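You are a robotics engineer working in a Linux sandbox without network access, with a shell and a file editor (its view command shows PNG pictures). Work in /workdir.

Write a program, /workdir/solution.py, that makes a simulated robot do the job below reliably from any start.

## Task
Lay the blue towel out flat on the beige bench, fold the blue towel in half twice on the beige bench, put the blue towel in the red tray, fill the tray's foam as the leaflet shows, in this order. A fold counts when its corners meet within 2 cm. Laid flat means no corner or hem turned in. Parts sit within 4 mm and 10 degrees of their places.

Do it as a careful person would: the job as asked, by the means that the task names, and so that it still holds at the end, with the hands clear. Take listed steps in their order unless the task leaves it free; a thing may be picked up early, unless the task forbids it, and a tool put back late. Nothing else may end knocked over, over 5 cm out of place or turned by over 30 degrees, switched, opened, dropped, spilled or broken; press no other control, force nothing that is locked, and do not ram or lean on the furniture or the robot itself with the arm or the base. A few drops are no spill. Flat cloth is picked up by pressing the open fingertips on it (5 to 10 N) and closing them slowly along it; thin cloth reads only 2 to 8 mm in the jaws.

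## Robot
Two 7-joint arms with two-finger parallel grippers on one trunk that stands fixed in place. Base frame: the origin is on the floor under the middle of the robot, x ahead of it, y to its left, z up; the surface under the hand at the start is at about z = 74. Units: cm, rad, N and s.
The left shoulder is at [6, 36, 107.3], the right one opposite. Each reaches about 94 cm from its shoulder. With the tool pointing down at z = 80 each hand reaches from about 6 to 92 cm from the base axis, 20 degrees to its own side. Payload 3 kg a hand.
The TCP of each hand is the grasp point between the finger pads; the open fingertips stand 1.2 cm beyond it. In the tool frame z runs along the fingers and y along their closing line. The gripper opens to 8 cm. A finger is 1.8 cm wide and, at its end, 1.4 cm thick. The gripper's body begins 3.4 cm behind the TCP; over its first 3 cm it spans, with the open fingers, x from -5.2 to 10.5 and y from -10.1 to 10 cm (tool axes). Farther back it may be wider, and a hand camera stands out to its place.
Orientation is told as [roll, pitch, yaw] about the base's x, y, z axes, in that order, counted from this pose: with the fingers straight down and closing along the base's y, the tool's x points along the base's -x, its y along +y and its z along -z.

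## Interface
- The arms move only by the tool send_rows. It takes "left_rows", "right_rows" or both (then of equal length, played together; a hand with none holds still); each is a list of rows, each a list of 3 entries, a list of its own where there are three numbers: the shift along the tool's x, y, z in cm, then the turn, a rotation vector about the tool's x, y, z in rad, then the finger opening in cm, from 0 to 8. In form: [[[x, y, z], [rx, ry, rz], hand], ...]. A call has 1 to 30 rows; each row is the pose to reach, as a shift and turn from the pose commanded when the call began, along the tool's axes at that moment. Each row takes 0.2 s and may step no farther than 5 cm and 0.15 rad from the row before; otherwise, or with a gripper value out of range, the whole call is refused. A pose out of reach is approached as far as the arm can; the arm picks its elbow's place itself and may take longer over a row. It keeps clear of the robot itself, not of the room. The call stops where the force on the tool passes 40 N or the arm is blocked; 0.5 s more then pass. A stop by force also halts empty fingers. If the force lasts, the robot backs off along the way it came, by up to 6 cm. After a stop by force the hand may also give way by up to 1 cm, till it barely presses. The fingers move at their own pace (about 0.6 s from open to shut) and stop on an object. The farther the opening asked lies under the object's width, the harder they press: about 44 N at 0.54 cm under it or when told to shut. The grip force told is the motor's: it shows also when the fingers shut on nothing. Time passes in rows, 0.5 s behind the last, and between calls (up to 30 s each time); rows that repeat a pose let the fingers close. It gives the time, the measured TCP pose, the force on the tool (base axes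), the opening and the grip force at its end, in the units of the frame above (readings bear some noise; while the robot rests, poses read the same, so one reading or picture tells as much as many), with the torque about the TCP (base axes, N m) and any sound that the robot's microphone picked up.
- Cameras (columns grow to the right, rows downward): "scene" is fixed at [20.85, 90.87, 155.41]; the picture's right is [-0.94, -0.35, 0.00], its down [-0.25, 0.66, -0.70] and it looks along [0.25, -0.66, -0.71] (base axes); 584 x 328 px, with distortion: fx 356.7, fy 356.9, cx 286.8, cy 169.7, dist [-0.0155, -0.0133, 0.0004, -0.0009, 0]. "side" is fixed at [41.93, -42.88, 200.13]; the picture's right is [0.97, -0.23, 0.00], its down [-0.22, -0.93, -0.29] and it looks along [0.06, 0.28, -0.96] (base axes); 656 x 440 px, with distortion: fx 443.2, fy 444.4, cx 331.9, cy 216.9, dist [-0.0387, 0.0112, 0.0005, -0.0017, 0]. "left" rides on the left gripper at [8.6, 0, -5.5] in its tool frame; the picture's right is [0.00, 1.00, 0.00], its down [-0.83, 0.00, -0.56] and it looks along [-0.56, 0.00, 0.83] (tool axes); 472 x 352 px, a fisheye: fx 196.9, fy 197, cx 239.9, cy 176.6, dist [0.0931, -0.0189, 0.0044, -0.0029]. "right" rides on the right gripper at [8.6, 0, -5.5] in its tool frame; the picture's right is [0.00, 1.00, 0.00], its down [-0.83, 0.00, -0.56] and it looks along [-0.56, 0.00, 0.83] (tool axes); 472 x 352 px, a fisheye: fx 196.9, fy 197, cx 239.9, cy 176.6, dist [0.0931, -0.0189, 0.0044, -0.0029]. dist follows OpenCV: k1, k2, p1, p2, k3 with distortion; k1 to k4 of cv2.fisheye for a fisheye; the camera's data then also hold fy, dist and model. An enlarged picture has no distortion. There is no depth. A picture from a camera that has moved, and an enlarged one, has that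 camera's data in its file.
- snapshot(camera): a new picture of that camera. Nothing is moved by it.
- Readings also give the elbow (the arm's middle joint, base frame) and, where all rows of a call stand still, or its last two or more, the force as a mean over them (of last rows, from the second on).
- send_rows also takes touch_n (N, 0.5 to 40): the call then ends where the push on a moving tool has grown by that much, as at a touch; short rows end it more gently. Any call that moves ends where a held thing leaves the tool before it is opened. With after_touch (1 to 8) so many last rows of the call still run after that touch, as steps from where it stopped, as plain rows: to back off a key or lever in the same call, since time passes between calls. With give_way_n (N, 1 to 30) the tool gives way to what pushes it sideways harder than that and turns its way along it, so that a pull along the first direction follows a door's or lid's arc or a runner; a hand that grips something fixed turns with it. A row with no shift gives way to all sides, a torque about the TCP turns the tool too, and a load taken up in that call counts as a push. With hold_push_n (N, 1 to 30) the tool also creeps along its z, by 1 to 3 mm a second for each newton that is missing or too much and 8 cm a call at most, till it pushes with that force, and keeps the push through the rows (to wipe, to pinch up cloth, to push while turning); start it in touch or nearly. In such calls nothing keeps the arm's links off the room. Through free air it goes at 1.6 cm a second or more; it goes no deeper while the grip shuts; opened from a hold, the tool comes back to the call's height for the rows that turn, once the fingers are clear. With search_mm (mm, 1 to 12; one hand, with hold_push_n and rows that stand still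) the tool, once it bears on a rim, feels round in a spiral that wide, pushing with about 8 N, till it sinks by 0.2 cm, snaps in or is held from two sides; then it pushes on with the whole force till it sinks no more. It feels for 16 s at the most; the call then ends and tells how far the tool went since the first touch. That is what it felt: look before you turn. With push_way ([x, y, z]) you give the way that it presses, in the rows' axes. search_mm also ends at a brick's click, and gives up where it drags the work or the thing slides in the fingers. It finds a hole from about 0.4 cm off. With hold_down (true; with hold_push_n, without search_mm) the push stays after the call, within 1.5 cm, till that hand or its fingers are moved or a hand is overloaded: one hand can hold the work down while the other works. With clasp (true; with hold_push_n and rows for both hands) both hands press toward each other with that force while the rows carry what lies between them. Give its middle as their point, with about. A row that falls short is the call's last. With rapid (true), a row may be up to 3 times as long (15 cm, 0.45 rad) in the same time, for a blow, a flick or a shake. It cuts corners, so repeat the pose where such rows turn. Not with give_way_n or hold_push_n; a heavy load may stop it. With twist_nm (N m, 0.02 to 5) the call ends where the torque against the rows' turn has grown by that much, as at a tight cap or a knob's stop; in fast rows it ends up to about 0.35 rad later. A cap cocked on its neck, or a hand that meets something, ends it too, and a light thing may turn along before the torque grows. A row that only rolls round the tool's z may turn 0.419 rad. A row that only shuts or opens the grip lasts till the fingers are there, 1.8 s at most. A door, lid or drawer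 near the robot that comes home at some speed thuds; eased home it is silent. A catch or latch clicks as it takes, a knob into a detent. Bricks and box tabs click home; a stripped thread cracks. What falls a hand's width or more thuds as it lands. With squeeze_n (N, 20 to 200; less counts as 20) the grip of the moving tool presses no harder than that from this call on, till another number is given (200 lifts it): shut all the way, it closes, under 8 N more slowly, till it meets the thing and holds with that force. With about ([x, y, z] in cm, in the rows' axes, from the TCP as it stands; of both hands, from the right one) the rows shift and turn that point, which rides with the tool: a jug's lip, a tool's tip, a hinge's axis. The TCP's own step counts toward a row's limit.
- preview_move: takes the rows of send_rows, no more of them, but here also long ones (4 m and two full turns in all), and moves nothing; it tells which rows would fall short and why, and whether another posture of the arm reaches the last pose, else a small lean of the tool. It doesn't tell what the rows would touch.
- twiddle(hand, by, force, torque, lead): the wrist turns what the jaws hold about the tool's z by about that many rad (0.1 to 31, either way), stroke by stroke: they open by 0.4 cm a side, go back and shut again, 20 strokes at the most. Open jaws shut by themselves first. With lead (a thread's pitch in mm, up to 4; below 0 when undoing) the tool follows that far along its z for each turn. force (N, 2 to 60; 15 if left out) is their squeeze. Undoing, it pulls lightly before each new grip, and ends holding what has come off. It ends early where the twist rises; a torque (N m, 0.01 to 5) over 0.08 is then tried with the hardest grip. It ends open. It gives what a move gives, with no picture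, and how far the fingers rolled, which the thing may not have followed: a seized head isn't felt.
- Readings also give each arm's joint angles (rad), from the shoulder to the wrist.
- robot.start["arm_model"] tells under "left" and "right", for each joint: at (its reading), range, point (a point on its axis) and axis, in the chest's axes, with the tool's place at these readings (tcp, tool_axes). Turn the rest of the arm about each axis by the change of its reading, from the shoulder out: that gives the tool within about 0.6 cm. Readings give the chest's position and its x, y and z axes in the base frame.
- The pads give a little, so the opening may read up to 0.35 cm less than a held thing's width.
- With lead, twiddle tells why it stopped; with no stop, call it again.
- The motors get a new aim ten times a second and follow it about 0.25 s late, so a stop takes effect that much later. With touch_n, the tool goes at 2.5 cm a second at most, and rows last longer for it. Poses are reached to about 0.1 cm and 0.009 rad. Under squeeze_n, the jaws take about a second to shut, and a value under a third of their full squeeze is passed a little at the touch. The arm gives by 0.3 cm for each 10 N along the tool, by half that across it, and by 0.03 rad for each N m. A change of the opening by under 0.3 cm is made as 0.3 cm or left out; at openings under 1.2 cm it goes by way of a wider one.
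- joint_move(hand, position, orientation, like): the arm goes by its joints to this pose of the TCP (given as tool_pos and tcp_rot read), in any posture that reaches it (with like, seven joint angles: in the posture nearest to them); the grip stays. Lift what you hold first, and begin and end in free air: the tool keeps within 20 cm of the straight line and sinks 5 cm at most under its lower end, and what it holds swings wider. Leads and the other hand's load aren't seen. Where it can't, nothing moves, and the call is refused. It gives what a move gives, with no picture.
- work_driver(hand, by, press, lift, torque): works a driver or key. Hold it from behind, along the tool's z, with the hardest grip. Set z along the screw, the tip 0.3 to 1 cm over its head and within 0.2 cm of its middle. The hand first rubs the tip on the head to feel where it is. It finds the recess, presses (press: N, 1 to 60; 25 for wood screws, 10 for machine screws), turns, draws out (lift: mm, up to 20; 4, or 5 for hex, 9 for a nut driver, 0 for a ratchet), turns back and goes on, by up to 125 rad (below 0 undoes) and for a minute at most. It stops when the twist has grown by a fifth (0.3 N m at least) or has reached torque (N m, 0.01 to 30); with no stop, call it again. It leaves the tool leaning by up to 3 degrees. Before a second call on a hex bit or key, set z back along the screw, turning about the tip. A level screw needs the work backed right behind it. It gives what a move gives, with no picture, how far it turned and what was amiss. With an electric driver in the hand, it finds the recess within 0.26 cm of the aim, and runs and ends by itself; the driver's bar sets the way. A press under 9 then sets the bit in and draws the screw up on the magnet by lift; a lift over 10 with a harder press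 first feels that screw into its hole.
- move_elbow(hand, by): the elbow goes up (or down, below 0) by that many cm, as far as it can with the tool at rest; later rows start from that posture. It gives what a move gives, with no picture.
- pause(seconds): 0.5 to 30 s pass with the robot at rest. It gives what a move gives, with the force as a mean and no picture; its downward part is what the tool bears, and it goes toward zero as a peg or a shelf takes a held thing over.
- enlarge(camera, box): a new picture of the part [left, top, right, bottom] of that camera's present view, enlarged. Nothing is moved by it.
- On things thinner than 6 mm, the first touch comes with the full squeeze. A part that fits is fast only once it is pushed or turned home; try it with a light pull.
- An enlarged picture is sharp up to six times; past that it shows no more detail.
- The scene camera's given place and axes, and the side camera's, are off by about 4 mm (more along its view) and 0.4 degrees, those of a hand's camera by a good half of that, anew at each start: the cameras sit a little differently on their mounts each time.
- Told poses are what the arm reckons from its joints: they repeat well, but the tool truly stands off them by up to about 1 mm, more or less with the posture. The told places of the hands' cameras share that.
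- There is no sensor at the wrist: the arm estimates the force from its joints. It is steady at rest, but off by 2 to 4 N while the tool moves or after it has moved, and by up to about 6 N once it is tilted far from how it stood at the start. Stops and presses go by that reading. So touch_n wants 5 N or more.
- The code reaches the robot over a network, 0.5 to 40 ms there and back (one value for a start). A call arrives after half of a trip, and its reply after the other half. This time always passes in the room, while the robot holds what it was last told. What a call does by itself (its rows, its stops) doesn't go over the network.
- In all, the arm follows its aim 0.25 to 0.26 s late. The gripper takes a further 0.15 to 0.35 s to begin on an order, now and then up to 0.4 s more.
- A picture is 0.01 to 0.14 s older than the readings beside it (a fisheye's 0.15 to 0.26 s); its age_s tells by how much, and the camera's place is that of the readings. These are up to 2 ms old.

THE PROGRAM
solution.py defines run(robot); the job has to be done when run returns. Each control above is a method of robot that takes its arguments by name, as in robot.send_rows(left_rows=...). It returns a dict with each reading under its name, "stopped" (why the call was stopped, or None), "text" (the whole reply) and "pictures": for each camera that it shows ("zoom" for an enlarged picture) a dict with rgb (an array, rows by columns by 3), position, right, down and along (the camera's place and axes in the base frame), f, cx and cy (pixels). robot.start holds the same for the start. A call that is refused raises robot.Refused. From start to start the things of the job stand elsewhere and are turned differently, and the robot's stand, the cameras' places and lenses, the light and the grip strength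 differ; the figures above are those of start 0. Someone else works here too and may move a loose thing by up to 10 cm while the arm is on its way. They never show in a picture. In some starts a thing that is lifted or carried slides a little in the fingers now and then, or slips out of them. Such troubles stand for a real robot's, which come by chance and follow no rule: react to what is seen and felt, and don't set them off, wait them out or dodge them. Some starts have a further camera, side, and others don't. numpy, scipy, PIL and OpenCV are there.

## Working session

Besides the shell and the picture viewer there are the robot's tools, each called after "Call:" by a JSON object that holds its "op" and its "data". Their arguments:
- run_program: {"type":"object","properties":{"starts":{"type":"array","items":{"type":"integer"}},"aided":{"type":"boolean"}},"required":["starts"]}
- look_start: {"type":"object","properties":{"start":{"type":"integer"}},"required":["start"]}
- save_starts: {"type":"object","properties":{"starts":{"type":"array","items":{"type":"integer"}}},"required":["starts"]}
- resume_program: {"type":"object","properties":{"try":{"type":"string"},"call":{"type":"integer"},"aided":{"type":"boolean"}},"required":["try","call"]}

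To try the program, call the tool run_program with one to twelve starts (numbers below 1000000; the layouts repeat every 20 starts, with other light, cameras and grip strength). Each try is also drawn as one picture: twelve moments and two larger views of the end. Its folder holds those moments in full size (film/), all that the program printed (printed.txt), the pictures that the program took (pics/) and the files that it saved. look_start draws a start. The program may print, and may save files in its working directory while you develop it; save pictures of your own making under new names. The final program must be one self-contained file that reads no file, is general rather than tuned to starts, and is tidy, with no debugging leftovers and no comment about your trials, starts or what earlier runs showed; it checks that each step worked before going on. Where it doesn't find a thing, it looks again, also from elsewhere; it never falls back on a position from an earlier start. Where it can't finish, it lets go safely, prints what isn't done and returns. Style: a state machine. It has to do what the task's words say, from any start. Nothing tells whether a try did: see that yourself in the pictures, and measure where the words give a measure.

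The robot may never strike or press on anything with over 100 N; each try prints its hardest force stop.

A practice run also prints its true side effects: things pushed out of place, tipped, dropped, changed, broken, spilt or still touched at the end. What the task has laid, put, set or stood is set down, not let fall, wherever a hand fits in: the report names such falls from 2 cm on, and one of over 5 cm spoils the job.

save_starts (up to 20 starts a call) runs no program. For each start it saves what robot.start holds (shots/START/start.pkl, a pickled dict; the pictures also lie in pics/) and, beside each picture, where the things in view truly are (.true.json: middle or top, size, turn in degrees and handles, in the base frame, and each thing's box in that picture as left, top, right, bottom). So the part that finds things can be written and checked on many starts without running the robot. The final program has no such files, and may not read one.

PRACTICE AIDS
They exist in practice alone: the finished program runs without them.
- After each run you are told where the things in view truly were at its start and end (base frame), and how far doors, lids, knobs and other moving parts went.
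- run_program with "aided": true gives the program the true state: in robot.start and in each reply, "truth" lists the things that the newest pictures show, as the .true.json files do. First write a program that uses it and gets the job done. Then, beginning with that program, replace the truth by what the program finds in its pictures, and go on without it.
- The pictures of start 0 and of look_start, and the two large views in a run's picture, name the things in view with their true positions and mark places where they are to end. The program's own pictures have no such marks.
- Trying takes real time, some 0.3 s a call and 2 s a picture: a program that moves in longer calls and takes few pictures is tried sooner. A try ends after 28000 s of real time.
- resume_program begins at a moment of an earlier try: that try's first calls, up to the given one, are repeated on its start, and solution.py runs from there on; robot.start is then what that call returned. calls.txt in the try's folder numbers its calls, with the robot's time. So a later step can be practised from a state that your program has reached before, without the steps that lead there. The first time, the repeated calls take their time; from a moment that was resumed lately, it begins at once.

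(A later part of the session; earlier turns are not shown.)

```bash
cd /workdir; python3 -c "
import pickle,json,numpy as np,glob
for s in range(20):
    d=pickle.load(open(f'shots/{s}/start.pkl','rb'))
    print(s,list(d['pictures']),d['left_tool_pos'],d['right_tool_pos'],d['left_tcp_rot'],d['right_tcp_rot'],d['pictures']['scene']['position'],d['pictures']['scene']['rgb'].shape, d['pictures']['left']['rgb'].shape,d['pictures']['left']['f'])
    T={}
    for f in glob.glob(f'shots/{s}/pics/*.true.json'):
        j=json.load(open(f))
        if isinstance(j,dict): j=j.get('things',j)
        for t in j: T[t['name']]={k:v for k,v in t.items() if k not in('name','box')}
    for k in sorted(T): print('   ',k,T[k])
"
```

```text
0 ['scene', 'right', 'left', 'side'] [64.29, 19.95, 102.71] [52.04, -17.95, 99.1] [0.0, 0.0, 0.0] [0.0, 0.0, -0.002] [ 20.85  90.87 155.41] (328, 584, 3) (352, 472, 3) 196.9
    air coupling {'centre': [46.4, 45.1, 76.1], 'size': [2.1, 2.1, 4.2], 'yaw': 60.0, 'tilt': 0, 'foot_top_z': [74.0, 78.2]}
    beige bench {'top': [59.7, -2.0, 74.0], 'size': [118.0, 47.5], 'yaw': -90.0}
    bit case {'centre': [62.4, 14.6, 76.1], 'size': [5.4, 2.2, 4.2], 'yaw': -94.0, 'tilt': 0, 'foot_top_z': [74.0, 78.2]}
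    blue towel {'centre': [50.6, -1.5, 76.1], 'corners': [[61.7, -4.2, 75.8], [56.4, 5.3, 75.9], [36.6, 2.3, 74.5], [39.8, -8.2, 75.3]], 'top_z': 80.0, 'own_corners': [[53.5, 1.0, 74.1], [61.7, -4.2, 75.8], [54.1, -10.4, 74.1], [37.4, 3.6, 74.1]], 'lies_open': 0.3}
    earplug case {'centre': [52.4, 23.7, 76.0], 'size': [2.6, 2.6, 4.0], 'yaw': 13.0, 'tilt': 0, 'foot_top_z': [74.0, 78.0]}
    grease tin {'centre': [38.4, 24.1, 75.8], 'size': [4.9, 4.9, 3.6], 'yaw': -108.0, 'tilt': 0, 'foot_top_z': [74.0, 77.6]}
    leaflet {'centre': [76.2, 33.4, 88.3], 'size': [42.0, 14.5, 28.7], 'yaw': -91.0, 'tilt': 0, 'foot_top_z': [74.0, 102.7]}
    oil bottle {'centre': [51.5, 32.7, 78.3], 'size': [3.2, 3.2, 8.6], 'yaw': -66.0, 'tilt': 0, 'foot_top_z': [74.0, 82.6]}
    red tray {'centre': [56.5, -34.0, 75.5], 'size': [23.0, 35.0, 3.0], 'yaw': -90.0, 'tilt': 0, 'foot_top_z': [74.0, 77.0]}
    threadlock bottle {'centre': [56.8, 30.6, 77.5], 'size': [2.3, 2.3, 7.1], 'yaw': -89.0, 'tilt': 0, 'foot_top_z': [74.0, 81.1]}
1 ['scene', 'right', 'left', 'side'] [50.2, 22.47, 98.27] [62.94, -27.87, 107.43] [0.0, 0.0, 0.0] [0.0, 0.0, 0.002] [ 71.1   79.05 174.61] (328, 584, 3) (352, 472, 3) 196.9
    air coupling {'centre': [65.9, 10.8, 76.1], 'size': [2.1, 2.1, 4.2], 'yaw': -74.0, 'tilt': 0, 'foot_top_z': [74.0, 78.2]}
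    beige bench {'top': [59.8, 3.0, 74.0], 'size': [118.0, 47.5], 'yaw': -90.0}
    bit case {'centre': [41.3, 51.6, 76.1], 'size': [5.4, 2.2, 4.2], 'yaw': -82.0, 'tilt': 0, 'foot_top_z': [74.0, 78.2]}
    blue towel {'centre': [62.0, 3.3, 75.8], 'corners': [[69.5, -7.6, 74.1], [69.9, 9.3, 74.4], [48.6, 8.6, 74.1], [54.9, -7.9, 75.0]], 'top_z': 79.3, 'own_corners': [[64.2, 6.7, 74.1], [72.8, 3.4, 75.8], [69.5, -7.6, 74.1], [48.6, 8.6, 74.1]], 'lies_open': 0.34}
    earplug case {'centre': [40.9, 25.0, 76.0], 'size': [2.6, 2.6, 4.0], 'yaw': -16.0, 'tilt': 0, 'foot_top_z': [74.0, 78.0]}
    grease tin {'centre': [46.9, 33.7, 75.8], 'size': [4.9, 4.9, 3.6], 'yaw': 107.0, 'tilt': 0, 'foot_top_z': [74.0, 77.6]}
    leaflet {'centre': [76.6, 40.8, 88.3], 'size': [42.0, 14.5, 28.7], 'yaw': -91.0, 'tilt': 0, 'foot_top_z': [74.0, 102.7]}
    oil bottle {'centre': [42.2, 18.0, 78.3], 'size': [3.2, 3.2, 8.6], 'yaw': 103.0, 'tilt': 0, 'foot_top_z': [74.0, 82.6]}
    red tray {'centre': [56.5, -29.0, 75.5], 'size': [23.0, 35.0, 3.0], 'yaw': -90.0, 'tilt': 0, 'foot_top_z': [74.0, 77.0]}
    threadlock bottle {'centre': [58.0, 27.6, 77.5], 'size': [2.3, 2.3, 7.1], 'yaw': 133.0, 'tilt': 0, 'foot_top_z': [74.0, 81.1]}
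2 ['scene', 'right', 'left', 'side'] [53.93, 36.95, 105.85] [55.1, -19.65, 99.76] [0.0, 0.002, -0.003] [0.002, 0.0, 0.002] [  2.57  80.44 164.24] (328, 584, 3) (352, 472, 3) 196.9
    air coupling {'centre': [59.1, 27.8, 76.1], 'size': [2.1, 2.1, 4.2], 'yaw': 54.0, 'tilt': 0, 'foot_top_z': [74.0, 78.2]}
    beige bench {'top': [64.8, 8.0, 74.0], 'size': [118.0, 47.5], 'yaw': -90.0}
    bit case {'centre': [60.3, 52.2, 76.1], 'size': [5.4, 2.2, 4.2], 'yaw': 139.0, 'tilt': 0, 'foot_top_z': [74.0, 78.2]}
    blue towel {'centre': [59.9, 1.6, 75.9], 'corners': [[69.2, 5.7, 75.5], [48.5, 10.2, 74.1], [49.1, -7.1, 75.6], [63.1, -9.8, 74.1]], 'top_z': 79.6, 'own_corners': [[63.9, 3.6, 74.1], [69.9, -1.8, 76.3], [63.1, -9.8, 74.1], [48.5, 10.2, 74.1]], 'lies_open': 0.33}
    earplug case {'centre': [58.2, 38.8, 76.0], 'size': [2.6, 2.6, 4.0], 'yaw': -3.0, 'tilt': 0, 'foot_top_z': [74.0, 78.0]}
    grease tin {'centre': [46.7, 27.1, 75.8], 'size': [4.9, 4.9, 3.6], 'yaw': 142.0, 'tilt': 0, 'foot_top_z': [74.0, 77.6]}
    leaflet {'centre': [81.4, 46.5, 88.3], 'size': [42.0, 14.5, 28.7], 'yaw': -90.0, 'tilt': 0, 'foot_top_z': [74.0, 102.7]}
    oil bottle {'centre': [66.4, 23.7, 78.3], 'size': [3.2, 3.2, 8.6], 'yaw': 120.0, 'tilt': 0, 'foot_top_z': [74.0, 82.6]}
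    red tray {'centre': [61.5, -24.0, 75.5], 'size': [23.0, 35.0, 3.0], 'yaw': -90.0, 'tilt': 0, 'foot_top_z': [74.0, 77.0]}
    threadlock bottle {'centre': [51.2, 35.3, 77.5], 'size': [2.3, 2.3, 7.1], 'yaw': 131.0, 'tilt': 0, 'foot_top_z': [74.0, 81.1]}
3 ['scene', 'right', 'left', 'side'] [31.32, 69.47, 103.51] [47.97, -7.31, 103.26] [-0.002, 0.0, 0.0] [0.0, 0.0, 0.0] [ 32.84  99.72 156.47] (328, 584, 3) (352, 472, 3) 196.9
    air coupling {'centre': [72.4, 51.7, 76.1], 'size': [2.1, 2.1, 4.2], 'yaw': 49.0, 'tilt': 0, 'foot_top_z': [74.0, 78.2]}
    beige bench {'top': [69.8, 8.0, 74.0], 'size': [118.0, 47.5], 'yaw': -90.0}
    bit case {'centre': [72.3, 26.9, 76.1], 'size': [5.4, 2.2, 4.2], 'yaw': 150.0, 'tilt': 0, 'foot_top_z': [74.0, 78.2]}
    blue towel {'centre': [66.9, 10.0, 76.1], 'corners': [[75.4, 14.7, 74.1], [57.8, 18.9, 74.1], [54.5, 6.6, 75.3], [70.2, -2.3, 74.7]], 'top_z': 79.9, 'own_corners': [[69.7, 12.5, 74.2], [77.3, 6.2, 75.2], [70.2, -2.3, 74.7], [57.8, 18.9, 74.1]], 'lies_open': 0.28}
    earplug case {'centre': [46.9, 34.3, 76.0], 'size': [2.6, 2.6, 4.0], 'yaw': 5.0, 'tilt': 0, 'foot_top_z': [74.0, 78.0]}
    grease tin {'centre': [59.9, 51.3, 75.8], 'size': [4.9, 4.9, 3.6], 'yaw': -85.0, 'tilt': 0, 'foot_top_z': [74.0, 77.6]}
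    oil bottle {'centre': [62.5, 29.2, 78.3], 'size': [3.2, 3.2, 8.6], 'yaw': -119.0, 'tilt': 0, 'foot_top_z': [74.0, 82.6]}
    red tray {'centre': [66.5, -24.0, 75.5], 'size': [23.0, 35.0, 3.0], 'yaw': -90.0, 'tilt': 0, 'foot_top_z': [74.0, 77.0]}
    threadlock bottle {'centre': [59.5, 35.4, 77.5], 'size': [2.3, 2.3, 7.1], 'yaw': -109.0, 'tilt': 0, 'foot_top_z': [74.0, 81.1]}
4 ['scene', 'right', 'left', 'side'] [53.44, 21.52, 102.38] [58.47, -19.34, 100.65] [0.0, 0.0, 0.0] [0.0, -0.002, 0.0] [ 73.33  95.6  206.95] (328, 584, 3) (352, 472, 3) 196.9
    air coupling {'centre': [62.7, 37.2, 76.1], 'size': [2.1, 2.1, 4.2], 'yaw': 115.0, 'tilt': 0, 'foot_top_z': [74.0, 78.2]}
    beige bench {'top': [69.7, 3.0, 74.0], 'size': [118.0, 47.5], 'yaw': -90.0}
    bit case {'centre': [68.8, 24.3, 76.1], 'size': [5.4, 2.2, 4.2], 'yaw': -10.0, 'tilt': 0, 'foot_top_z': [74.0, 78.2]}
    blue towel {'centre': [71.4, 5.6, 76.0], 'corners': [[77.8, 12.0, 74.9], [62.4, 13.8, 77.1], [63.0, -2.2, 75.3], [75.1, -6.2, 75.9]], 'top_z': 79.5, 'own_corners': [[73.8, 6.3, 74.1], [79.7, -1.6, 75.3], [75.1, -6.2, 75.9], [62.4, 13.8, 77.1]], 'lies_open': 0.29}
    earplug case {'centre': [69.6, 30.0, 76.0], 'size': [2.6, 2.6, 4.0], 'yaw': -17.0, 'tilt': 0, 'foot_top_z': [74.0, 78.0]}
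    grease tin {'centre': [65.1, 15.6, 75.8], 'size': [4.9, 4.9, 3.6], 'yaw': -90.0, 'tilt': 0, 'foot_top_z': [74.0, 77.6]}
    leaflet {'centre': [86.0, 40.6, 88.3], 'size': [42.0, 14.5, 28.7], 'yaw': -89.0, 'tilt': 0, 'foot_top_z': [74.0, 102.7]}
    oil bottle {'centre': [50.9, 31.8, 78.3], 'size': [3.2, 3.2, 8.6], 'yaw': -137.0, 'tilt': 0, 'foot_top_z': [74.0, 82.6]}
    red tray {'centre': [66.5, -29.0, 75.5], 'size': [23.0, 35.0, 3.0], 'yaw': -90.0, 'tilt': 0, 'foot_top_z': [74.0, 77.0]}
    threadlock bottle {'centre': [57.0, 46.1, 77.5], 'size': [2.3, 2.3, 7.1], 'yaw': 121.0, 'tilt': 0, 'foot_top_z': [74.0, 81.1]}
5 ['scene', 'right', 'left', 'side'] [51.35, 26.72, 107.89] [55.02, -27.01, 98.88] [0.0, 0.0, 0.0] [0.0, 0.002, 0.0] [  4.82  79.46 155.83] (328, 584, 3) (352, 472, 3) 196.9
    air coupling {'centre': [34.5, 11.9, 76.1], 'size': [2.1, 2.1, 4.2], 'yaw': -16.0, 'tilt': 0, 'foot_top_z': [74.0, 78.2]}
    beige bench {'top': [54.7, -2.0, 74.0], 'size': [118.0, 47.5], 'yaw': -90.0}
    bit case {'centre': [41.1, 40.7, 76.1], 'size': [5.4, 2.2, 4.2], 'yaw': 52.0, 'tilt': 0, 'foot_top_z': [74.0, 78.2]}
    blue towel {'centre': [55.8, -2.3, 76.1], 'corners': [[65.3, -1.2, 74.7], [49.2, 9.0, 74.1], [42.6, -5.5, 75.2], [55.9, -14.5, 74.1]], 'top_z': 80.2, 'own_corners': [[59.2, -0.7, 74.1], [63.4, -9.7, 74.6], [55.9, -14.5, 74.1], [49.2, 9.0, 74.1]], 'lies_open': 0.32}
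    earplug case {'centre': [44.5, 31.6, 76.0], 'size': [2.6, 2.6, 4.0], 'yaw': -50.0, 'tilt': 0, 'foot_top_z': [74.0, 78.0]}
    grease tin {'centre': [56.5, 39.7, 75.8], 'size': [4.9, 4.9, 3.6], 'yaw': -161.0, 'tilt': 0, 'foot_top_z': [74.0, 77.6]}
    leaflet {'centre': [70.4, 35.9, 88.3], 'size': [42.0, 14.5, 28.7], 'yaw': -93.0, 'tilt': 0, 'foot_top_z': [74.0, 102.7]}
    oil bottle {'centre': [50.9, 11.7, 78.3], 'size': [3.2, 3.2, 8.6], 'yaw': 170.0, 'tilt': 0, 'foot_top_z': [74.0, 82.6]}
    red tray {'centre': [51.5, -34.0, 75.5], 'size': [23.0, 35.0, 3.0], 'yaw': -90.0, 'tilt': 0, 'foot_top_z': [74.0, 77.0]}
    threadlock bottle {'centre': [56.5, 15.8, 77.5], 'size': [2.3, 2.3, 7.1], 'yaw': -7.0, 'tilt': 0, 'foot_top_z': [74.0, 81.1]}
6 ['scene', 'right', 'left', 'side'] [45.44, 37.97, 103.43] [65.9, -17.55, 99.95] [0.0, 0.0, -0.001] [0.0, 0.0, 0.0] [  5.27  90.53 154.64] (328, 584, 3) (352, 472, 3) 196.9
    air coupling {'centre': [41.2, 18.6, 76.1], 'size': [2.1, 2.1, 4.2], 'yaw': -177.0, 'tilt': 0, 'foot_top_z': [74.0, 78.2]}
    beige bench {'top': [54.7, 8.0, 74.0], 'size': [118.0, 47.5], 'yaw': -90.0}
    bit case {'centre': [53.6, 34.6, 76.1], 'size': [5.4, 2.2, 4.2], 'yaw': 43.0, 'tilt': 0, 'foot_top_z': [74.0, 78.2]}
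    blue towel {'centre': [55.8, 6.6, 75.9], 'corners': [[63.9, 11.7, 74.3], [46.0, 15.9, 74.1], [45.7, -1.8, 75.8], [57.3, -6.4, 74.1]], 'top_z': 80.1, 'own_corners': [[59.2, 8.3, 74.1], [65.6, 2.9, 76.2], [57.3, -6.4, 74.1], [46.0, 15.9, 74.1]], 'lies_open': 0.32}
    earplug case {'centre': [37.4, 43.6, 76.0], 'size': [2.6, 2.6, 4.0], 'yaw': 16.0, 'tilt': 0, 'foot_top_z': [74.0, 78.0]}
    grease tin {'centre': [47.3, 26.9, 75.8], 'size': [4.9, 4.9, 3.6], 'yaw': 140.0, 'tilt': 0, 'foot_top_z': [74.0, 77.6]}
    leaflet {'centre': [68.3, 44.9, 88.3], 'size': [42.0, 14.5, 28.7], 'yaw': -82.0, 'tilt': 0, 'foot_top_z': [74.0, 102.7]}
    oil bottle {'centre': [38.2, 25.6, 78.3], 'size': [3.2, 3.2, 8.6], 'yaw': 95.0, 'tilt': 0, 'foot_top_z': [74.0, 82.6]}
    red tray {'centre': [51.5, -24.0, 75.5], 'size': [23.0, 35.0, 3.0], 'yaw': -90.0, 'tilt': 0, 'foot_top_z': [74.0, 77.0]}
    threadlock bottle {'centre': [53.9, 43.4, 77.5], 'size': [2.3, 2.3, 7.1], 'yaw': -82.0, 'tilt': 0, 'foot_top_z': [74.0, 81.1]}
7 ['scene', 'right', 'left', 'side'] [60.0, 24.76, 104.4] [57.82, -26.33, 104.61] [0.0, 0.002, 0.0] [0.0, 0.0, -0.002] [ 30.65  79.68 213.3 ] (328, 584, 3) (352, 472, 3) 196.9
    air coupling {'centre': [54.2, 9.3, 76.1], 'size': [2.1, 2.1, 4.2], 'yaw': 110.0, 'tilt': 0, 'foot_top_z': [74.0, 78.2]}
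    beige bench {'top': [59.7, -2.0, 74.0], 'size': [118.0, 47.5], 'yaw': -90.0}
    bit case {'centre': [46.1, 10.9, 76.1], 'size': [5.4, 2.2, 4.2], 'yaw': 75.0, 'tilt': 0, 'foot_top_z': [74.0, 78.2]}
    blue towel {'centre': [58.8, -5.0, 75.8], 'corners': [[68.2, -5.7, 74.1], [50.4, 6.3, 74.1], [47.0, -9.0, 75.3], [58.8, -17.3, 74.3]], 'top_z': 79.6, 'own_corners': [[62.5, -4.6, 74.1], [67.1, -12.5, 75.4], [58.8, -17.3, 74.3], [51.8, 5.4, 74.1]], 'lies_open': 0.32}
    earplug case {'centre': [64.0, 15.6, 76.0], 'size': [2.6, 2.6, 4.0], 'yaw': -155.0, 'tilt': 0, 'foot_top_z': [74.0, 78.0]}
    grease tin {'centre': [49.9, 43.0, 75.8], 'size': [4.9, 4.9, 3.6], 'yaw': 33.0, 'tilt': 0, 'foot_top_z': [74.0, 77.6]}
    leaflet {'centre': [76.3, 35.8, 88.3], 'size': [42.0, 14.5, 28.7], 'yaw': -90.0, 'tilt': 0, 'foot_top_z': [74.0, 102.7]}
    oil bottle {'centre': [51.8, 16.9, 78.3], 'size': [3.2, 3.2, 8.6], 'yaw': 7.0, 'tilt': 0, 'foot_top_z': [74.0, 82.6]}
    red tray {'centre': [56.5, -34.0, 75.5], 'size': [23.0, 35.0, 3.0], 'yaw': -90.0, 'tilt': 0, 'foot_top_z': [74.0, 77.0]}
    threadlock bottle {'centre': [54.1, 24.4, 77.5], 'size': [2.3, 2.3, 7.1], 'yaw': 53.0, 'tilt': 0, 'foot_top_z': [74.0, 81.1]}
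8 ['scene', 'right', 'left', 'side'] [52.43, 37.94, 106.93] [61.91, -22.01, 107.92] [0.0, 0.0, 0.0] [0.0, 0.0, 0.0] [  6.22  98.21 147.76] (328, 584, 3) (352, 472, 3) 196.9
    air coupling {'centre': [45.6, 33.9, 76.1], 'size': [2.1, 2.1, 4.2], 'yaw': 69.0, 'tilt': 0, 'foot_top_z': [74.0, 78.2]}
    beige bench {'top': [49.8, 8.0, 74.0], 'size': [118.0, 47.5], 'yaw': -90.0}
    bit case {'centre': [31.1, 48.2, 76.1], 'size': [5.4, 2.2, 4.2], 'yaw': -6.0, 'tilt': 0, 'foot_top_z': [74.0, 78.2]}
    blue towel {'centre': [43.5, 6.3, 76.0], 'corners': [[51.9, 7.8, 75.5], [37.9, 16.6, 74.4], [35.8, -2.3, 75.4], [46.4, -5.5, 75.5]], 'top_z': 80.0, 'own_corners': [[47.1, 6.8, 74.1], [49.3, -2.7, 75.6], [46.4, -5.5, 75.5], [37.9, 15.0, 74.1]], 'lies_open': 0.28}
    earplug case {'centre': [50.9, 28.1, 76.0], 'size': [2.6, 2.6, 4.0], 'yaw': 152.0, 'tilt': 0, 'foot_top_z': [74.0, 78.0]}
    grease tin {'centre': [42.5, 43.2, 75.8], 'size': [4.9, 4.9, 3.6], 'yaw': -168.0, 'tilt': 0, 'foot_top_z': [74.0, 77.6]}
    leaflet {'centre': [64.6, 47.0, 88.3], 'size': [42.0, 14.5, 28.7], 'yaw': -91.0, 'tilt': 0, 'foot_top_z': [74.0, 102.7]}
    oil bottle {'centre': [43.5, 56.2, 78.3], 'size': [3.2, 3.2, 8.6], 'yaw': -16.0, 'tilt': 0, 'foot_top_z': [74.0, 82.6]}
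    red tray {'centre': [46.5, -24.0, 75.5], 'size': [23.0, 35.0, 3.0], 'yaw': -90.0, 'tilt': 0, 'foot_top_z': [74.0, 77.0]}
    threadlock bottle {'centre': [67.5, 16.1, 77.5], 'size': [2.3, 2.3, 7.1], 'yaw': 57.0, 'tilt': 0, 'foot_top_z': [74.0, 81.1]}
9 ['scene', 'right', 'left', 'side'] [48.45, 22.65, 102.01] [51.29, -19.06, 105.3] [0.0, 0.0, 0.0] [0.0, 0.0, 0.002] [ 62.57 102.49 196.33] (328, 584, 3) (352, 472, 3) 196.9
    air coupling {'centre': [57.5, 14.9, 76.1], 'size': [2.1, 2.1, 4.2], 'yaw': -167.0, 'tilt': 0, 'foot_top_z': [74.0, 78.2]}
    beige bench {'top': [59.7, -2.0, 74.0], 'size': [118.0, 47.5], 'yaw': -90.0}
    bit case {'centre': [46.3, 21.5, 76.1], 'size': [5.4, 2.2, 4.2], 'yaw': 142.0, 'tilt': 0, 'foot_top_z': [74.0, 78.2]}
    blue towel {'centre': [56.9, -1.4, 75.9], 'corners': [[65.4, -10.9, 74.1], [60.6, 7.0, 74.2], [43.9, 2.6, 75.6], [52.5, -13.7, 74.2]], 'top_z': 79.5, 'own_corners': [[58.7, 2.0, 74.1], [67.2, -2.4, 74.2], [65.4, -10.9, 74.1], [44.0, 2.2, 74.1]], 'lies_open': 0.34}
    earplug case {'centre': [57.8, 42.5, 76.0], 'size': [2.6, 2.6, 4.0], 'yaw': -165.0, 'tilt': 0, 'foot_top_z': [74.0, 78.0]}
    grease tin {'centre': [57.8, 25.6, 75.8], 'size': [4.9, 4.9, 3.6], 'yaw': -157.0, 'tilt': 0, 'foot_top_z': [74.0, 77.6]}
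    leaflet {'centre': [76.4, 36.5, 88.3], 'size': [42.0, 14.5, 28.7], 'yaw': -90.0, 'tilt': 0, 'foot_top_z': [74.0, 102.7]}
    oil bottle {'centre': [48.2, 29.6, 78.3], 'size': [3.2, 3.2, 8.6], 'yaw': -91.0, 'tilt': 0, 'foot_top_z': [74.0, 82.6]}
    red tray {'centre': [56.5, -34.0, 75.5], 'size': [23.0, 35.0, 3.0], 'yaw': -90.0, 'tilt': 0, 'foot_top_z': [74.0, 77.0]}
    threadlock bottle {'centre': [42.2, 29.5, 77.5], 'size': [2.3, 2.3, 7.1], 'yaw': 86.0, 'tilt': 0, 'foot_top_z': [74.0, 81.1]}
< truncated lines 110-112 >
...0.0}
    bit case {'centre': [47.2, 30.5, 76.1], 'size': [5.4, 2.2, 4.2], 'yaw': -4.0, 'tilt': 0, 'foot_top_z': [74.0, 78.2]}
    blue towel {'centre': [62.6, -7.1, 75.8], 'corners': [[71.9, -6.4, 74.1], [55.7, 2.6, 74.1], [50.9, -13.8, 75.8], [61.3, -21.1, 74.1]], 'top_z': 79.4, 'own_corners': [[65.7, -6.0, 74.1], [69.7, -16.0, 75.9], [61.3, -21.1, 74.1], [57.3, 2.1, 74.1]], 'lies_open': 0.33}
    earplug case {'centre': [59.7, 24.6, 76.0], 'size': [2.6, 2.6, 4.0], 'yaw': 114.0, 'tilt': 0, 'foot_top_z': [74.0, 78.0]}
    grease tin {'centre': [61.6, 17.4, 75.8], 'size': [4.9, 4.9, 3.6], 'yaw': 83.0, 'tilt': 0, 'foot_top_z': [74.0, 77.6]}
    leaflet {'centre': [75.8, 32.1, 88.3], 'size': [42.0, 14.5, 28.7], 'yaw': -90.0, 'tilt': 0, 'foot_top_z': [74.0, 102.7]}
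    oil bottle {'centre': [43.5, 39.9, 78.3], 'size': [3.2, 3.2, 8.6], 'yaw': -13.0, 'tilt': 0, 'foot_top_z': [74.0, 82.6]}
    red tray {'centre': [56.5, -34.0, 75.5], 'size': [23.0, 35.0, 3.0], 'yaw': -90.0, 'tilt': 0, 'foot_top_z': [74.0, 77.0]}
    threadlock bottle {'centre': [55.3, 16.6, 77.5], 'size': [2.3, 2.3, 7.1], 'yaw': 59.0, 'tilt': 0, 'foot_top_z': [74.0, 81.1]}
11 ['scene', 'right', 'left', 'side'] [54.83, 19.4, 99.09] [52.12, -24.28, 107.49] [0.0, 0.001, -0.002] [0.0, 0.0, 0.0] [ -0.64  70.56 156.63] (328, 584, 3) (352, 472, 3) 196.9
    air coupling {'centre': [44.8, 21.2, 76.1], 'size': [2.1, 2.1, 4.2], 'yaw': 3.0, 'tilt': 0, 'foot_top_z': [74.0, 78.2]}
    beige bench {'top': [54.7, -7.0, 74.0], 'size': [118.0, 47.5], 'yaw': -90.0}
    bit case {'centre': [34.2, 37.1, 76.1], 'size': [5.4, 2.2, 4.2], 'yaw': -61.0, 'tilt': 0, 'foot_top_z': [74.0, 78.2]}
    blue towel {'centre': [54.0, -8.9, 76.1], 'corners': [[61.6, -4.9, 75.5], [46.8, 2.0, 74.1], [42.3, -13.7, 77.0], [59.6, -17.4, 74.7]], 'top_z': 79.7, 'own_corners': [[58.1, -9.2, 74.1], [62.0, -15.4, 75.5], [52.7, -20.8, 74.1], [46.8, 2.0, 74.1]], 'lies_open': 0.31}
    earplug case {'centre': [43.2, 28.3, 76.0], 'size': [2.6, 2.6, 4.0], 'yaw': -23.0, 'tilt': 0, 'foot_top_z': [74.0, 78.0]}
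    grease tin {'centre': [57.8, 27.8, 75.8], 'size': [4.9, 4.9, 3.6], 'yaw': -38.0, 'tilt': 0, 'foot_top_z': [74.0, 77.6]}
    leaflet {'centre': [71.4, 31.5, 88.3], 'size': [42.0, 14.5, 28.7], 'yaw': -90.0, 'tilt': 0, 'foot_top_z': [74.0, 102.7]}
    oil bottle {'centre': [34.1, 21.8, 78.3], 'size': [3.2, 3.2, 8.6], 'yaw': 126.0, 'tilt': 0, 'foot_top_z': [74.0, 82.6]}
    red tray {'centre': [51.5, -39.0, 75.5], 'size': [23.0, 35.0, 3.0], 'yaw': -90.0, 'tilt': 0, 'foot_top_z': [74.0, 77.0]}
    threadlock bottle {'centre': [33.4, 8.6, 77.5], 'size': [2.3, 2.3, 7.1], 'yaw': -24.0, 'tilt': 0, 'foot_top_z': [74.0, 81.1]}
12 ['scene', 'right', 'left', 'side'] [51.8, 18.55, 103.64] [54.29, -21.85, 98.23] [0.0, 0.002, -0.002] [0.0, 0.0, 0.0] [ 58.5   86.38 162.82] (328, 584, 3) (352, 472, 3) 196.9
    air coupling {'centre': [63.6, 12.1, 76.1], 'size': [2.1, 2.1, 4.2], 'yaw': 0.0, 'tilt': 0, 'foot_top_z': [74.0, 78.2]}
    beige bench {'top': [64.7, -2.0, 74.0], 'size': [118.0, 47.5], 'yaw': -90.0}
    bit case {'centre': [54.6, 22.9, 76.1], 'size': [5.4, 2.2, 4.2], 'yaw': -159.0, 'tilt': 0, 'foot_top_z': [74.0, 78.2]}
    blue towel {'centre': [63.5, -3.5, 76.1], 'corners': [[69.2, 4.0, 75.5], [53.4, 3.2, 74.6], [54.8, -12.0, 76.4], [66.6, -14.6, 74.1]], 'top_z': 79.9, 'own_corners': [[67.1, -3.1, 74.1], [70.2, -11.8, 75.5], [66.6, -14.6, 74.1], [56.4, 3.5, 74.1]], 'lies_open': 0.29}
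    earplug case {'centre': [56.0, 15.2, 76.0], 'size': [2.6, 2.6, 4.0], 'yaw': -138.0, 'tilt': 0, 'foot_top_z': [74.0, 78.0]}
    grease tin {'centre': [54.3, 40.2, 75.8], 'size': [4.9, 4.9, 3.6], 'yaw': 97.0, 'tilt': 0, 'foot_top_z': [74.0, 77.6]}
    leaflet {'centre': [81.4, 36.5, 88.3], 'size': [42.0, 14.5, 28.7], 'yaw': -90.0, 'tilt': 0, 'foot_top_z': [74.0, 102.7]}
    oil bottle {'centre': [64.9, 21.9, 78.3], 'size': [3.2, 3.2, 8.6], 'yaw': -133.0, 'tilt': 0, 'foot_top_z': [74.0, 82.6]}
    red tray {'centre': [61.5, -34.0, 75.5], 'size': [23.0, 35.0, 3.0], 'yaw': -90.0, 'tilt': 0, 'foot_top_z': [74.0, 77.0]}
    threadlock bottle {'centre': [64.4, 31.2, 77.5], 'size': [2.3, 2.3, 7.1], 'yaw': 169.0, 'tilt': 0, 'foot_top_z': [74.0, 81.1]}
13 ['scene', 'right', 'left', 'side'] [58.42, 24.7, 102.42] [49.9, -25.87, 102.75] [0.0, 0.0, 0.0] [0.0, 0.0, 0.0] [ -4.06 113.07 224.4 ] (328, 584, 3) (352, 472, 3) 196.9
    air coupling {'centre': [41.5, 38.9, 76.1], 'size': [2.1, 2.1, 4.2], 'yaw': 105.0, 'tilt': 0, 'foot_top_z': [74.0, 78.2]}
    beige bench {'top': [59.7, -7.0, 74.0], 'size': [118.0, 47.5], 'yaw': -90.0}
    bit case {'centre': [49.5, 34.5, 76.1], 'size': [5.4, 2.2, 4.2], 'yaw': -66.0, 'tilt': 0, 'foot_top_z': [74.0, 78.2]}
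    blue towel {'centre': [61.5, -11.7, 75.9], 'corners': [[69.7, -8.2, 75.7], [51.3, -2.6, 74.1], [50.1, -15.6, 74.4], [65.6, -23.0, 75.1]], 'top_z': 79.8, 'own_corners': [[65.2, -10.1, 74.1], [70.9, -15.6, 75.6], [65.6, -23.0, 75.1], [52.7, -3.4, 74.1]], 'lies_open': 0.31}
    earplug case {'centre': [62.0, 33.5, 76.0], 'size': [2.6, 2.6, 4.0], 'yaw': 24.0, 'tilt': 0, 'foot_top_z': [74.0, 78.0]}
    grease tin {'centre': [50.2, 22.5, 75.8], 'size': [4.9, 4.9, 3.6], 'yaw': 7.0, 'tilt': 0, 'foot_top_z': [74.0, 77.6]}
    leaflet {'centre': [75.8, 31.4, 88.3], 'size': [42.0, 14.5, 28.7], 'yaw': -94.0, 'tilt': 0, 'foot_top_z': [74.0, 102.7]}
    oil bottle {'centre': [42.0, 32.1, 78.3], 'size': [3.2, 3.2, 8.6], 'yaw': -12.0, 'tilt': 0, 'foot_top_z': [74.0, 82.6]}
    red tray {'centre': [56.5, -39.0, 75.5], 'size': [23.0, 35.0, 3.0], 'yaw': -90.0, 'tilt': 0, 'foot_top_z': [74.0, 77.0]}
    threadlock bottle {'centre': [61.6, 21.7, 77.5], 'size': [2.3, 2.3, 7.1], 'yaw': 20.0, 'tilt': 0, 'foot_top_z': [74.0, 81.1]}
14 ['scene', 'right', 'left', 'side'] [56.59, 29.85, 105.48] [63.75, -24.47, 98.61] [0.0, 0.0, 0.0] [0.0, 0.0, 0.0] [  9.18 113.96 178.41] (328, 584, 3) (352, 472, 3) 196.9
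    air coupling {'centre': [49.1, 49.5, 76.1], 'size': [2.1, 2.1, 4.2], 'yaw': 173.0, 'tilt': 0, 'foot_top_z': [74.0, 78.2]}
    beige bench {'top': [59.8, 3.0, 74.0], 'size': [118.0, 47.5], 'yaw': -90.0}
    bit case {'centre': [40.4, 32.0, 76.1], 'size': [5.4, 2.2, 4.2], 'yaw': -1.0, 'tilt': 0, 'foot_top_z': [74.0, 78.2]}
    blue towel {'centre': [61.0, 5.8, 76.0], 'corners': [[65.5, 12.7, 77.4], [50.7, 15.3, 74.3], [52.3, -3.3, 74.6], [65.2, -5.0, 74.1]], 'top_z': 80.1, 'own_corners': [[63.7, 6.4, 74.4], [69.7, 1.3, 74.2], [65.2, -5.0, 74.1], [50.7, 15.3, 74.3]], 'lies_open': 0.31}
    earplug case {'centre': [58.9, 21.0, 76.0], 'size': [2.6, 2.6, 4.0], 'yaw': 142.0, 'tilt': 0, 'foot_top_z': [74.0, 78.0]}
    grease tin {'centre': [51.9, 40.5, 75.8], 'size': [4.9, 4.9, 3.6], 'yaw': 171.0, 'tilt': 0, 'foot_top_z': [74.0, 77.6]}
    leaflet {'centre': [76.3, 36.4, 88.3], 'size': [42.0, 14.5, 28.7], 'yaw': -89.0, 'tilt': 0, 'foot_top_z': [74.0, 102.7]}
    oil bottle {'centre': [41.1, 25.3, 78.3], 'size': [3.2, 3.2, 8.6], 'yaw': 20.0, 'tilt': 0, 'foot_top_z': [74.0, 82.6]}
    red tray {'centre': [56.5, -29.0, 75.5], 'size': [23.0, 35.0, 3.0], 'yaw': -90.0, 'tilt': 0, 'foot_top_z': [74.0, 77.0]}
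    threadlock bottle {'centre': [56.0, 31.1, 77.5], 'size': [2.3, 2.3, 7.1], 'yaw': -148.0, 'tilt': 0, 'foot_top_z': [74.0, 81.1]}
15 ['scene', 'right', 'left', 'side'] [40.55, 33.68, 99.71] [48.31, -4.37, 99.86] [-0.009, 0.0, 0.003] [0.0, 0.0, 0.0] [ 54.97 101.86 210.17] (328, 584, 3) (352, 472, 3) 196.9
    air coupling {'centre': [51.2, 46.2, 76.1], 'size': [2.1, 2.1, 4.2], 'yaw': 64.0, 'tilt': 0, 'foot_top_z': [74.0, 78.2]}
    beige bench {'top': [59.8, 13.0, 74.0], 'size': [118.0, 47.5], 'yaw': -90.0}
    bit case {'centre': [47.2, 31.9, 76.1], 'size': [5.4, 2.2, 4.2], 'yaw': 30.0, 'tilt': 0, 'foot_top_z': [74.0, 78.2]}
    blue towel {'centre': [54.9, 10.3, 75.9], 'corners': [[64.4, 10.4, 76.8], [46.0, 21.7, 74.1], [42.2, 7.9, 74.7], [54.4, -2.1, 74.1]], 'top_z': 80.2, 'own_corners': [[59.3, 9.2, 74.1], [63.2, 4.1, 75.4], [54.4, -2.1, 74.1], [46.9, 20.6, 74.1]], 'lies_open': 0.32}
    earplug case {'centre': [47.8, 39.2, 76.0], 'size': [2.6, 2.6, 4.0], 'yaw': -80.0, 'tilt': 0, 'foot_top_z': [74.0, 78.0]}
    grease tin {'centre': [53.4, 60.8, 75.8], 'size': [4.9, 4.9, 3.6], 'yaw': -99.0, 'tilt': 0, 'foot_top_z': [74.0, 77.6]}
    leaflet {'centre': [72.8, 46.3, 88.3], 'size': [42.0, 14.5, 28.7], 'yaw': -89.0, 'tilt': 0, 'foot_top_z': [74.0, 102.7]}
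    oil bottle {'centre': [50.8, 53.4, 78.3], 'size': [3.2, 3.2, 8.6], 'yaw': 99.0, 'tilt': 0, 'foot_top_z': [74.0, 82.6]}
    red tray {'centre': [56.5, -19.0, 75.5], 'size': [23.0, 35.0, 3.0], 'yaw': -90.0, 'tilt': 0, 'foot_top_z': [74.0, 77.0]}
    threadlock bottle {'centre': [39.9, 39.5, 77.5], 'size': [2.3, 2.3, 7.1], 'yaw': 91.0, 'tilt': 0, 'foot_top_z': [74.0, 81.1]}
16 ['scene', 'right', 'left', 'side'] [50.87, 34.47, 102.91] [65.43, -19.81, 108.42] [0.0, 0.0, 0.0] [0.0, 0.0, -0.002] [ 76.48 114.29 195.59] (328, 584, 3) (352, 472, 3) 196.9
    air coupling {'centre': [59.5, 22.2, 76.1], 'size': [2.1, 2.1, 4.2], 'yaw': -15.0, 'tilt': 0, 'foot_top_z': [74.0, 78.2]}
    beige bench {'top': [64.8, 8.0, 74.0], 'size': [118.0, 47.5], 'yaw': -90.0}
    bit case {'centre': [63.1, 33.3, 76.1], 'size': [5.4, 2.2, 4.2], 'yaw': 27.0, 'tilt': 0, 'foot_top_z': [74.0, 78.2]}
    blue towel {'centre': [57.0, 10.0, 75.9], 'corners': [[65.7, 14.1, 75.7], [45.8, 17.9, 74.1], [45.8, 3.5, 75.7], [60.8, -2.0, 74.1]], 'top_z': 79.6, 'own_corners': [[60.0, 12.3, 74.1], [67.2, 6.3, 75.0], [60.8, -2.0, 74.1], [47.1, 18.8, 74.1]], 'lies_open': 0.32}
    earplug case {'centre': [49.3, 44.7, 76.0], 'size': [2.6, 2.6, 4.0], 'yaw': 135.0, 'tilt': 0, 'foot_top_z': [74.0, 78.0]}
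    grease tin {'centre': [46.9, 22.9, 75.8], 'size': [4.9, 4.9, 3.6], 'yaw': 83.0, 'tilt': 0, 'foot_top_z': [74.0, 77.6]}
    leaflet {'centre': [81.9, 45.1, 88.3], 'size': [42.0, 14.5, 28.7], 'yaw': -91.0, 'tilt': 0, 'foot_top_z': [74.0, 102.7]}
    oil bottle {'centre': [57.6, 44.7, 78.3], 'size': [3.2, 3.2, 8.6], 'yaw': 31.0, 'tilt': 0, 'foot_top_z': [74.0, 82.6]}
    red tray {'centre': [61.5, -24.0, 75.5], 'size': [23.0, 35.0, 3.0], 'yaw': -90.0, 'tilt': 0, 'foot_top_z': [74.0, 77.0]}
    threadlock bottle {'centre': [65.2, 44.6, 77.5], 'size': [2.3, 2.3, 7.1], 'yaw': 6.0, 'tilt': 0, 'foot_top_z': [74.0, 81.1]}
17 ['scene', 'right', 'left', 'side'] [50.76, 35.55, 106.81] [40.7, -5.26, 105.7] [0.0, 0.0, 0.0] [0.0, 0.0, 0.002] [ 24.3  -29.36 233.54] (328, 584, 3) (352, 472, 3) 196.9
    air coupling {'centre': [33.4, 14.4, 76.1], 'size': [2.1, 2.1, 4.2], 'yaw': -70.0, 'tilt': 0, 'foot_top_z': [74.0, 78.2]}
    beige bench {'top': [49.8, 8.0, 74.0], 'size': [118.0, 47.5], 'yaw': -90.0}
    bit case {'centre': [36.5, 50.0, 76.1], 'size': [5.4, 2.2, 4.2], 'yaw': 0.0, 'tilt': 0, 'foot_top_z': [74.0, 78.2]}
    blue towel {'centre': [55.0, 3.4, 76.0], 'corners': [[62.4, -7.3, 74.1], [62.7, 9.7, 74.1], [41.3, 8.3, 74.1], [46.0, -6.9, 74.7]], 'top_z': 80.0, 'own_corners': [[57.7, 6.4, 74.1], [66.2, 2.1, 75.9], [62.4, -7.3, 74.1], [41.3, 8.3, 74.1]], 'lies_open': 0.34}
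    earplug case {'centre': [34.4, 31.3, 76.0], 'size': [2.6, 2.6, 4.0], 'yaw': 15.0, 'tilt': 0, 'foot_top_z': [74.0, 78.0]}
    grease tin {'centre': [48.9, 43.4, 75.8], 'size': [4.9, 4.9, 3.6], 'yaw': 54.0, 'tilt': 0, 'foot_top_z': [74.0, 77.6]}
    leaflet {'centre': [64.4, 44.8, 88.3], 'size': [42.0, 14.5, 28.7], 'yaw': -84.0, 'tilt': 0, 'foot_top_z': [74.0, 102.7]}
    oil bottle {'centre': [34.1, 40.8, 78.3], 'size': [3.2, 3.2, 8.6], 'yaw': 172.0, 'tilt': 0, 'foot_top_z': [74.0, 82.6]}
    red tray {'centre': [46.5, -24.0, 75.5], 'size': [23.0, 35.0, 3.0], 'yaw': -90.0, 'tilt': 0, 'foot_top_z': [74.0, 77.0]}
    threadlock bottle {'centre': [39.1, 27.9, 77.5], 'size': [2.3, 2.3, 7.1], 'yaw': -106.0, 'tilt': 0, 'foot_top_z': [74.0, 81.1]}
18 ['scene', 'right', 'left', 'side'] [54.51, 38.22, 98.43] [66.33, -15.35, 102.59] [0.0, 0.0, 0.0] [0.0, 0.0, 0.0] [-32.53 146.77 199.67] (328, 584, 3) (352, 472, 3) 196.9
    air coupling {'centre': [55.1, 56.3, 76.1], 'size': [2.1, 2.1, 4.2], 'yaw': -89.0, 'tilt': 0, 'foot_top_z': [74.0, 78.2]}
    beige bench {'top': [49.7, 13.0, 74.0], 'size': [118.0, 47.5], 'yaw': -90.0}
    bit case {'centre': [37.6, 50.3, 76.1], 'size': [5.4, 2.2, 4.2], 'yaw': 25.0, 'tilt': 0, 'foot_top_z': [74.0, 78.2]}
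    blue towel {'centre': [56.2, 10.2, 75.9], 'corners': [[64.9, 1.8, 75.0], [63.8, 15.9, 74.4], [42.9, 12.9, 74.1], [52.5, -1.2, 75.0]], 'top_z': 79.6, 'own_corners': [[58.0, 13.7, 74.1], [65.6, 10.5, 74.1], [64.9, 1.8, 75.0], [44.5, 12.8, 74.1]], 'lies_open': 0.31}
    earplug case {'centre': [47.3, 24.6, 76.0], 'size': [2.6, 2.6, 4.0], 'yaw': 139.0, 'tilt': 0, 'foot_top_z': [74.0, 78.0]}
    grease tin {'centre': [40.0, 40.3, 75.8], 'size': [4.9, 4.9, 3.6], 'yaw': -160.0, 'tilt': 0, 'foot_top_z': [74.0, 77.6]}
    leaflet {'centre': [66.9, 47.7, 88.3], 'size': [42.0, 14.5, 28.7], 'yaw': -91.0, 'tilt': 0, 'foot_top_z': [74.0, 102.7]}
    oil bottle {'centre': [32.1, 32.5, 78.3], 'size': [3.2, 3.2, 8.6], 'yaw': -145.0, 'tilt': 0, 'foot_top_z': [74.0, 82.6]}
    red tray {'centre': [46.5, -19.0, 75.5], 'size': [23.0, 35.0, 3.0], 'yaw': -90.0, 'tilt': 0, 'foot_top_z': [74.0, 77.0]}
    threadlock bottle {'centre': [41.5, 29.6, 77.5], 'size': [2.3, 2.3, 7.1], 'yaw': -128.0, 'tilt': 0, 'foot_top_z': [74.0, 81.1]}
19 ['scene', 'right', 'left', 'side'] [46.95, 21.19, 100.87] [49.7, -13.92, 98.37] [0.0, 0.0, -0.002] [0.0, 0.0, 0.0] [ 20.96 119.74 174.  ] (328, 584, 3) (352, 472, 3) 196.9
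    air coupling {'centre': [56.4, 19.5, 76.1], 'size': [2.1, 2.1, 4.2], 'yaw': -114.0, 'tilt': 0, 'foot_top_z': [74.0, 78.2]}
    beige bench {'top': [64.8, 3.0, 74.0], 'size': [118.0, 47.5], 'yaw': -90.0}
    bit case {'centre': [66.8, 30.2, 76.1], 'size': [5.4, 2.2, 4.2], 'yaw': -81.0, 'tilt': 0, 'foot_top_z': [74.0, 78.2]}
    blue towel {'centre': [68.7, 7.5, 76.0], 'corners': [[78.5, 11.2, 76.7], [58.0, 16.5, 74.2], [56.0, 6.0, 75.5], [71.7, -4.6, 74.1]], 'top_z': 79.8, 'own_corners': [[73.6, 9.3, 74.1], [78.0, 3.8, 76.2], [71.7, -4.6, 74.1], [58.0, 16.5, 74.2]], 'lies_open': 0.3}
    earplug case {'centre': [57.6, 39.5, 76.0], 'size': [2.6, 2.6, 4.0], 'yaw': 71.0, 'tilt': 0, 'foot_top_z': [74.0, 78.0]}
    grease tin {'centre': [66.3, 45.3, 75.8], 'size': [4.9, 4.9, 3.6], 'yaw': -50.0, 'tilt': 0, 'foot_top_z': [74.0, 77.6]}
    leaflet {'centre': [80.8, 37.7, 88.3], 'size': [42.0, 14.5, 28.7], 'yaw': -91.0, 'tilt': 0, 'foot_top_z': [74.0, 102.7]}
    oil bottle {'centre': [53.7, 51.0, 78.3], 'size': [3.2, 3.2, 8.6], 'yaw': -173.0, 'tilt': 0, 'foot_top_z': [74.0, 82.6]}
    red tray {'centre': [61.5, -29.0, 75.5], 'size': [23.0, 35.0, 3.0], 'yaw': -90.0, 'tilt': 0, 'foot_top_z': [74.0, 77.0]}
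    threadlock bottle {'centre': [58.4, 24.5, 77.5], 'size': [2.3, 2.3, 7.1], 'yaw': 61.0, 'tilt': 0, 'foot_top_z': [74.0, 81.1]}
```

```bash
cd /workdir; mkdir -p tmp; cat > mont.py <<'E'
import sys,cv2,numpy as np
def mont(ims,cols,scale=1.0,labels=None):
    ims=[cv2.imread(i) if isinstance(i,str) else i for i in ims]
    if scale!=1: ims=[cv2.resize(i,None,fx=scale,fy=scale,interpolation=cv2.INTER_AREA if scale<1 else cv2.INTER_CUBIC) for i in ims]
    h=max(i.shape[0] for i in ims); w=max(i.shape[1] for i in ims)
    rows=(len(ims)+cols-1)//cols
    o=np.zeros((rows*h,cols*w,3),np.uint8)
    for k,i in enumerate(ims):
        if i.ndim==2: i=cv2.cvtColor(i,cv2.COLOR_GRAY2BGR)
        i=i.copy()
        if labels is not None: cv2.putText(i,str(labels[k]),(3,14),0,0.5,(0,255,255),1)
        o[k//cols*h:k//cols*h+i.shape[0],k%cols*w:k%cols*w+i.shape[1]]=i
    return o
if __name__=='__main__':
    out=sys.argv[1]; cols=int(sys.argv[2]); sc=float(sys.argv[3]); fs=sys.argv[4:]
    cv2.imwrite(out,mont(fs,cols,sc,[f.split('/')[-1][:-4] for f in fs]))
E
python3 -c "
from mont import *
for c in ['scene','side','left','right']:
    cv2.imwrite(f'tmp/m_{c}.png',mont([f'shots/{s}/pics/000_{c}.png' for s in range(20)],4 if c in('scene','side') else 5,0.85 if c!='side' else 0.75,list(range(20))))
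"
```

```text
(no output)
```

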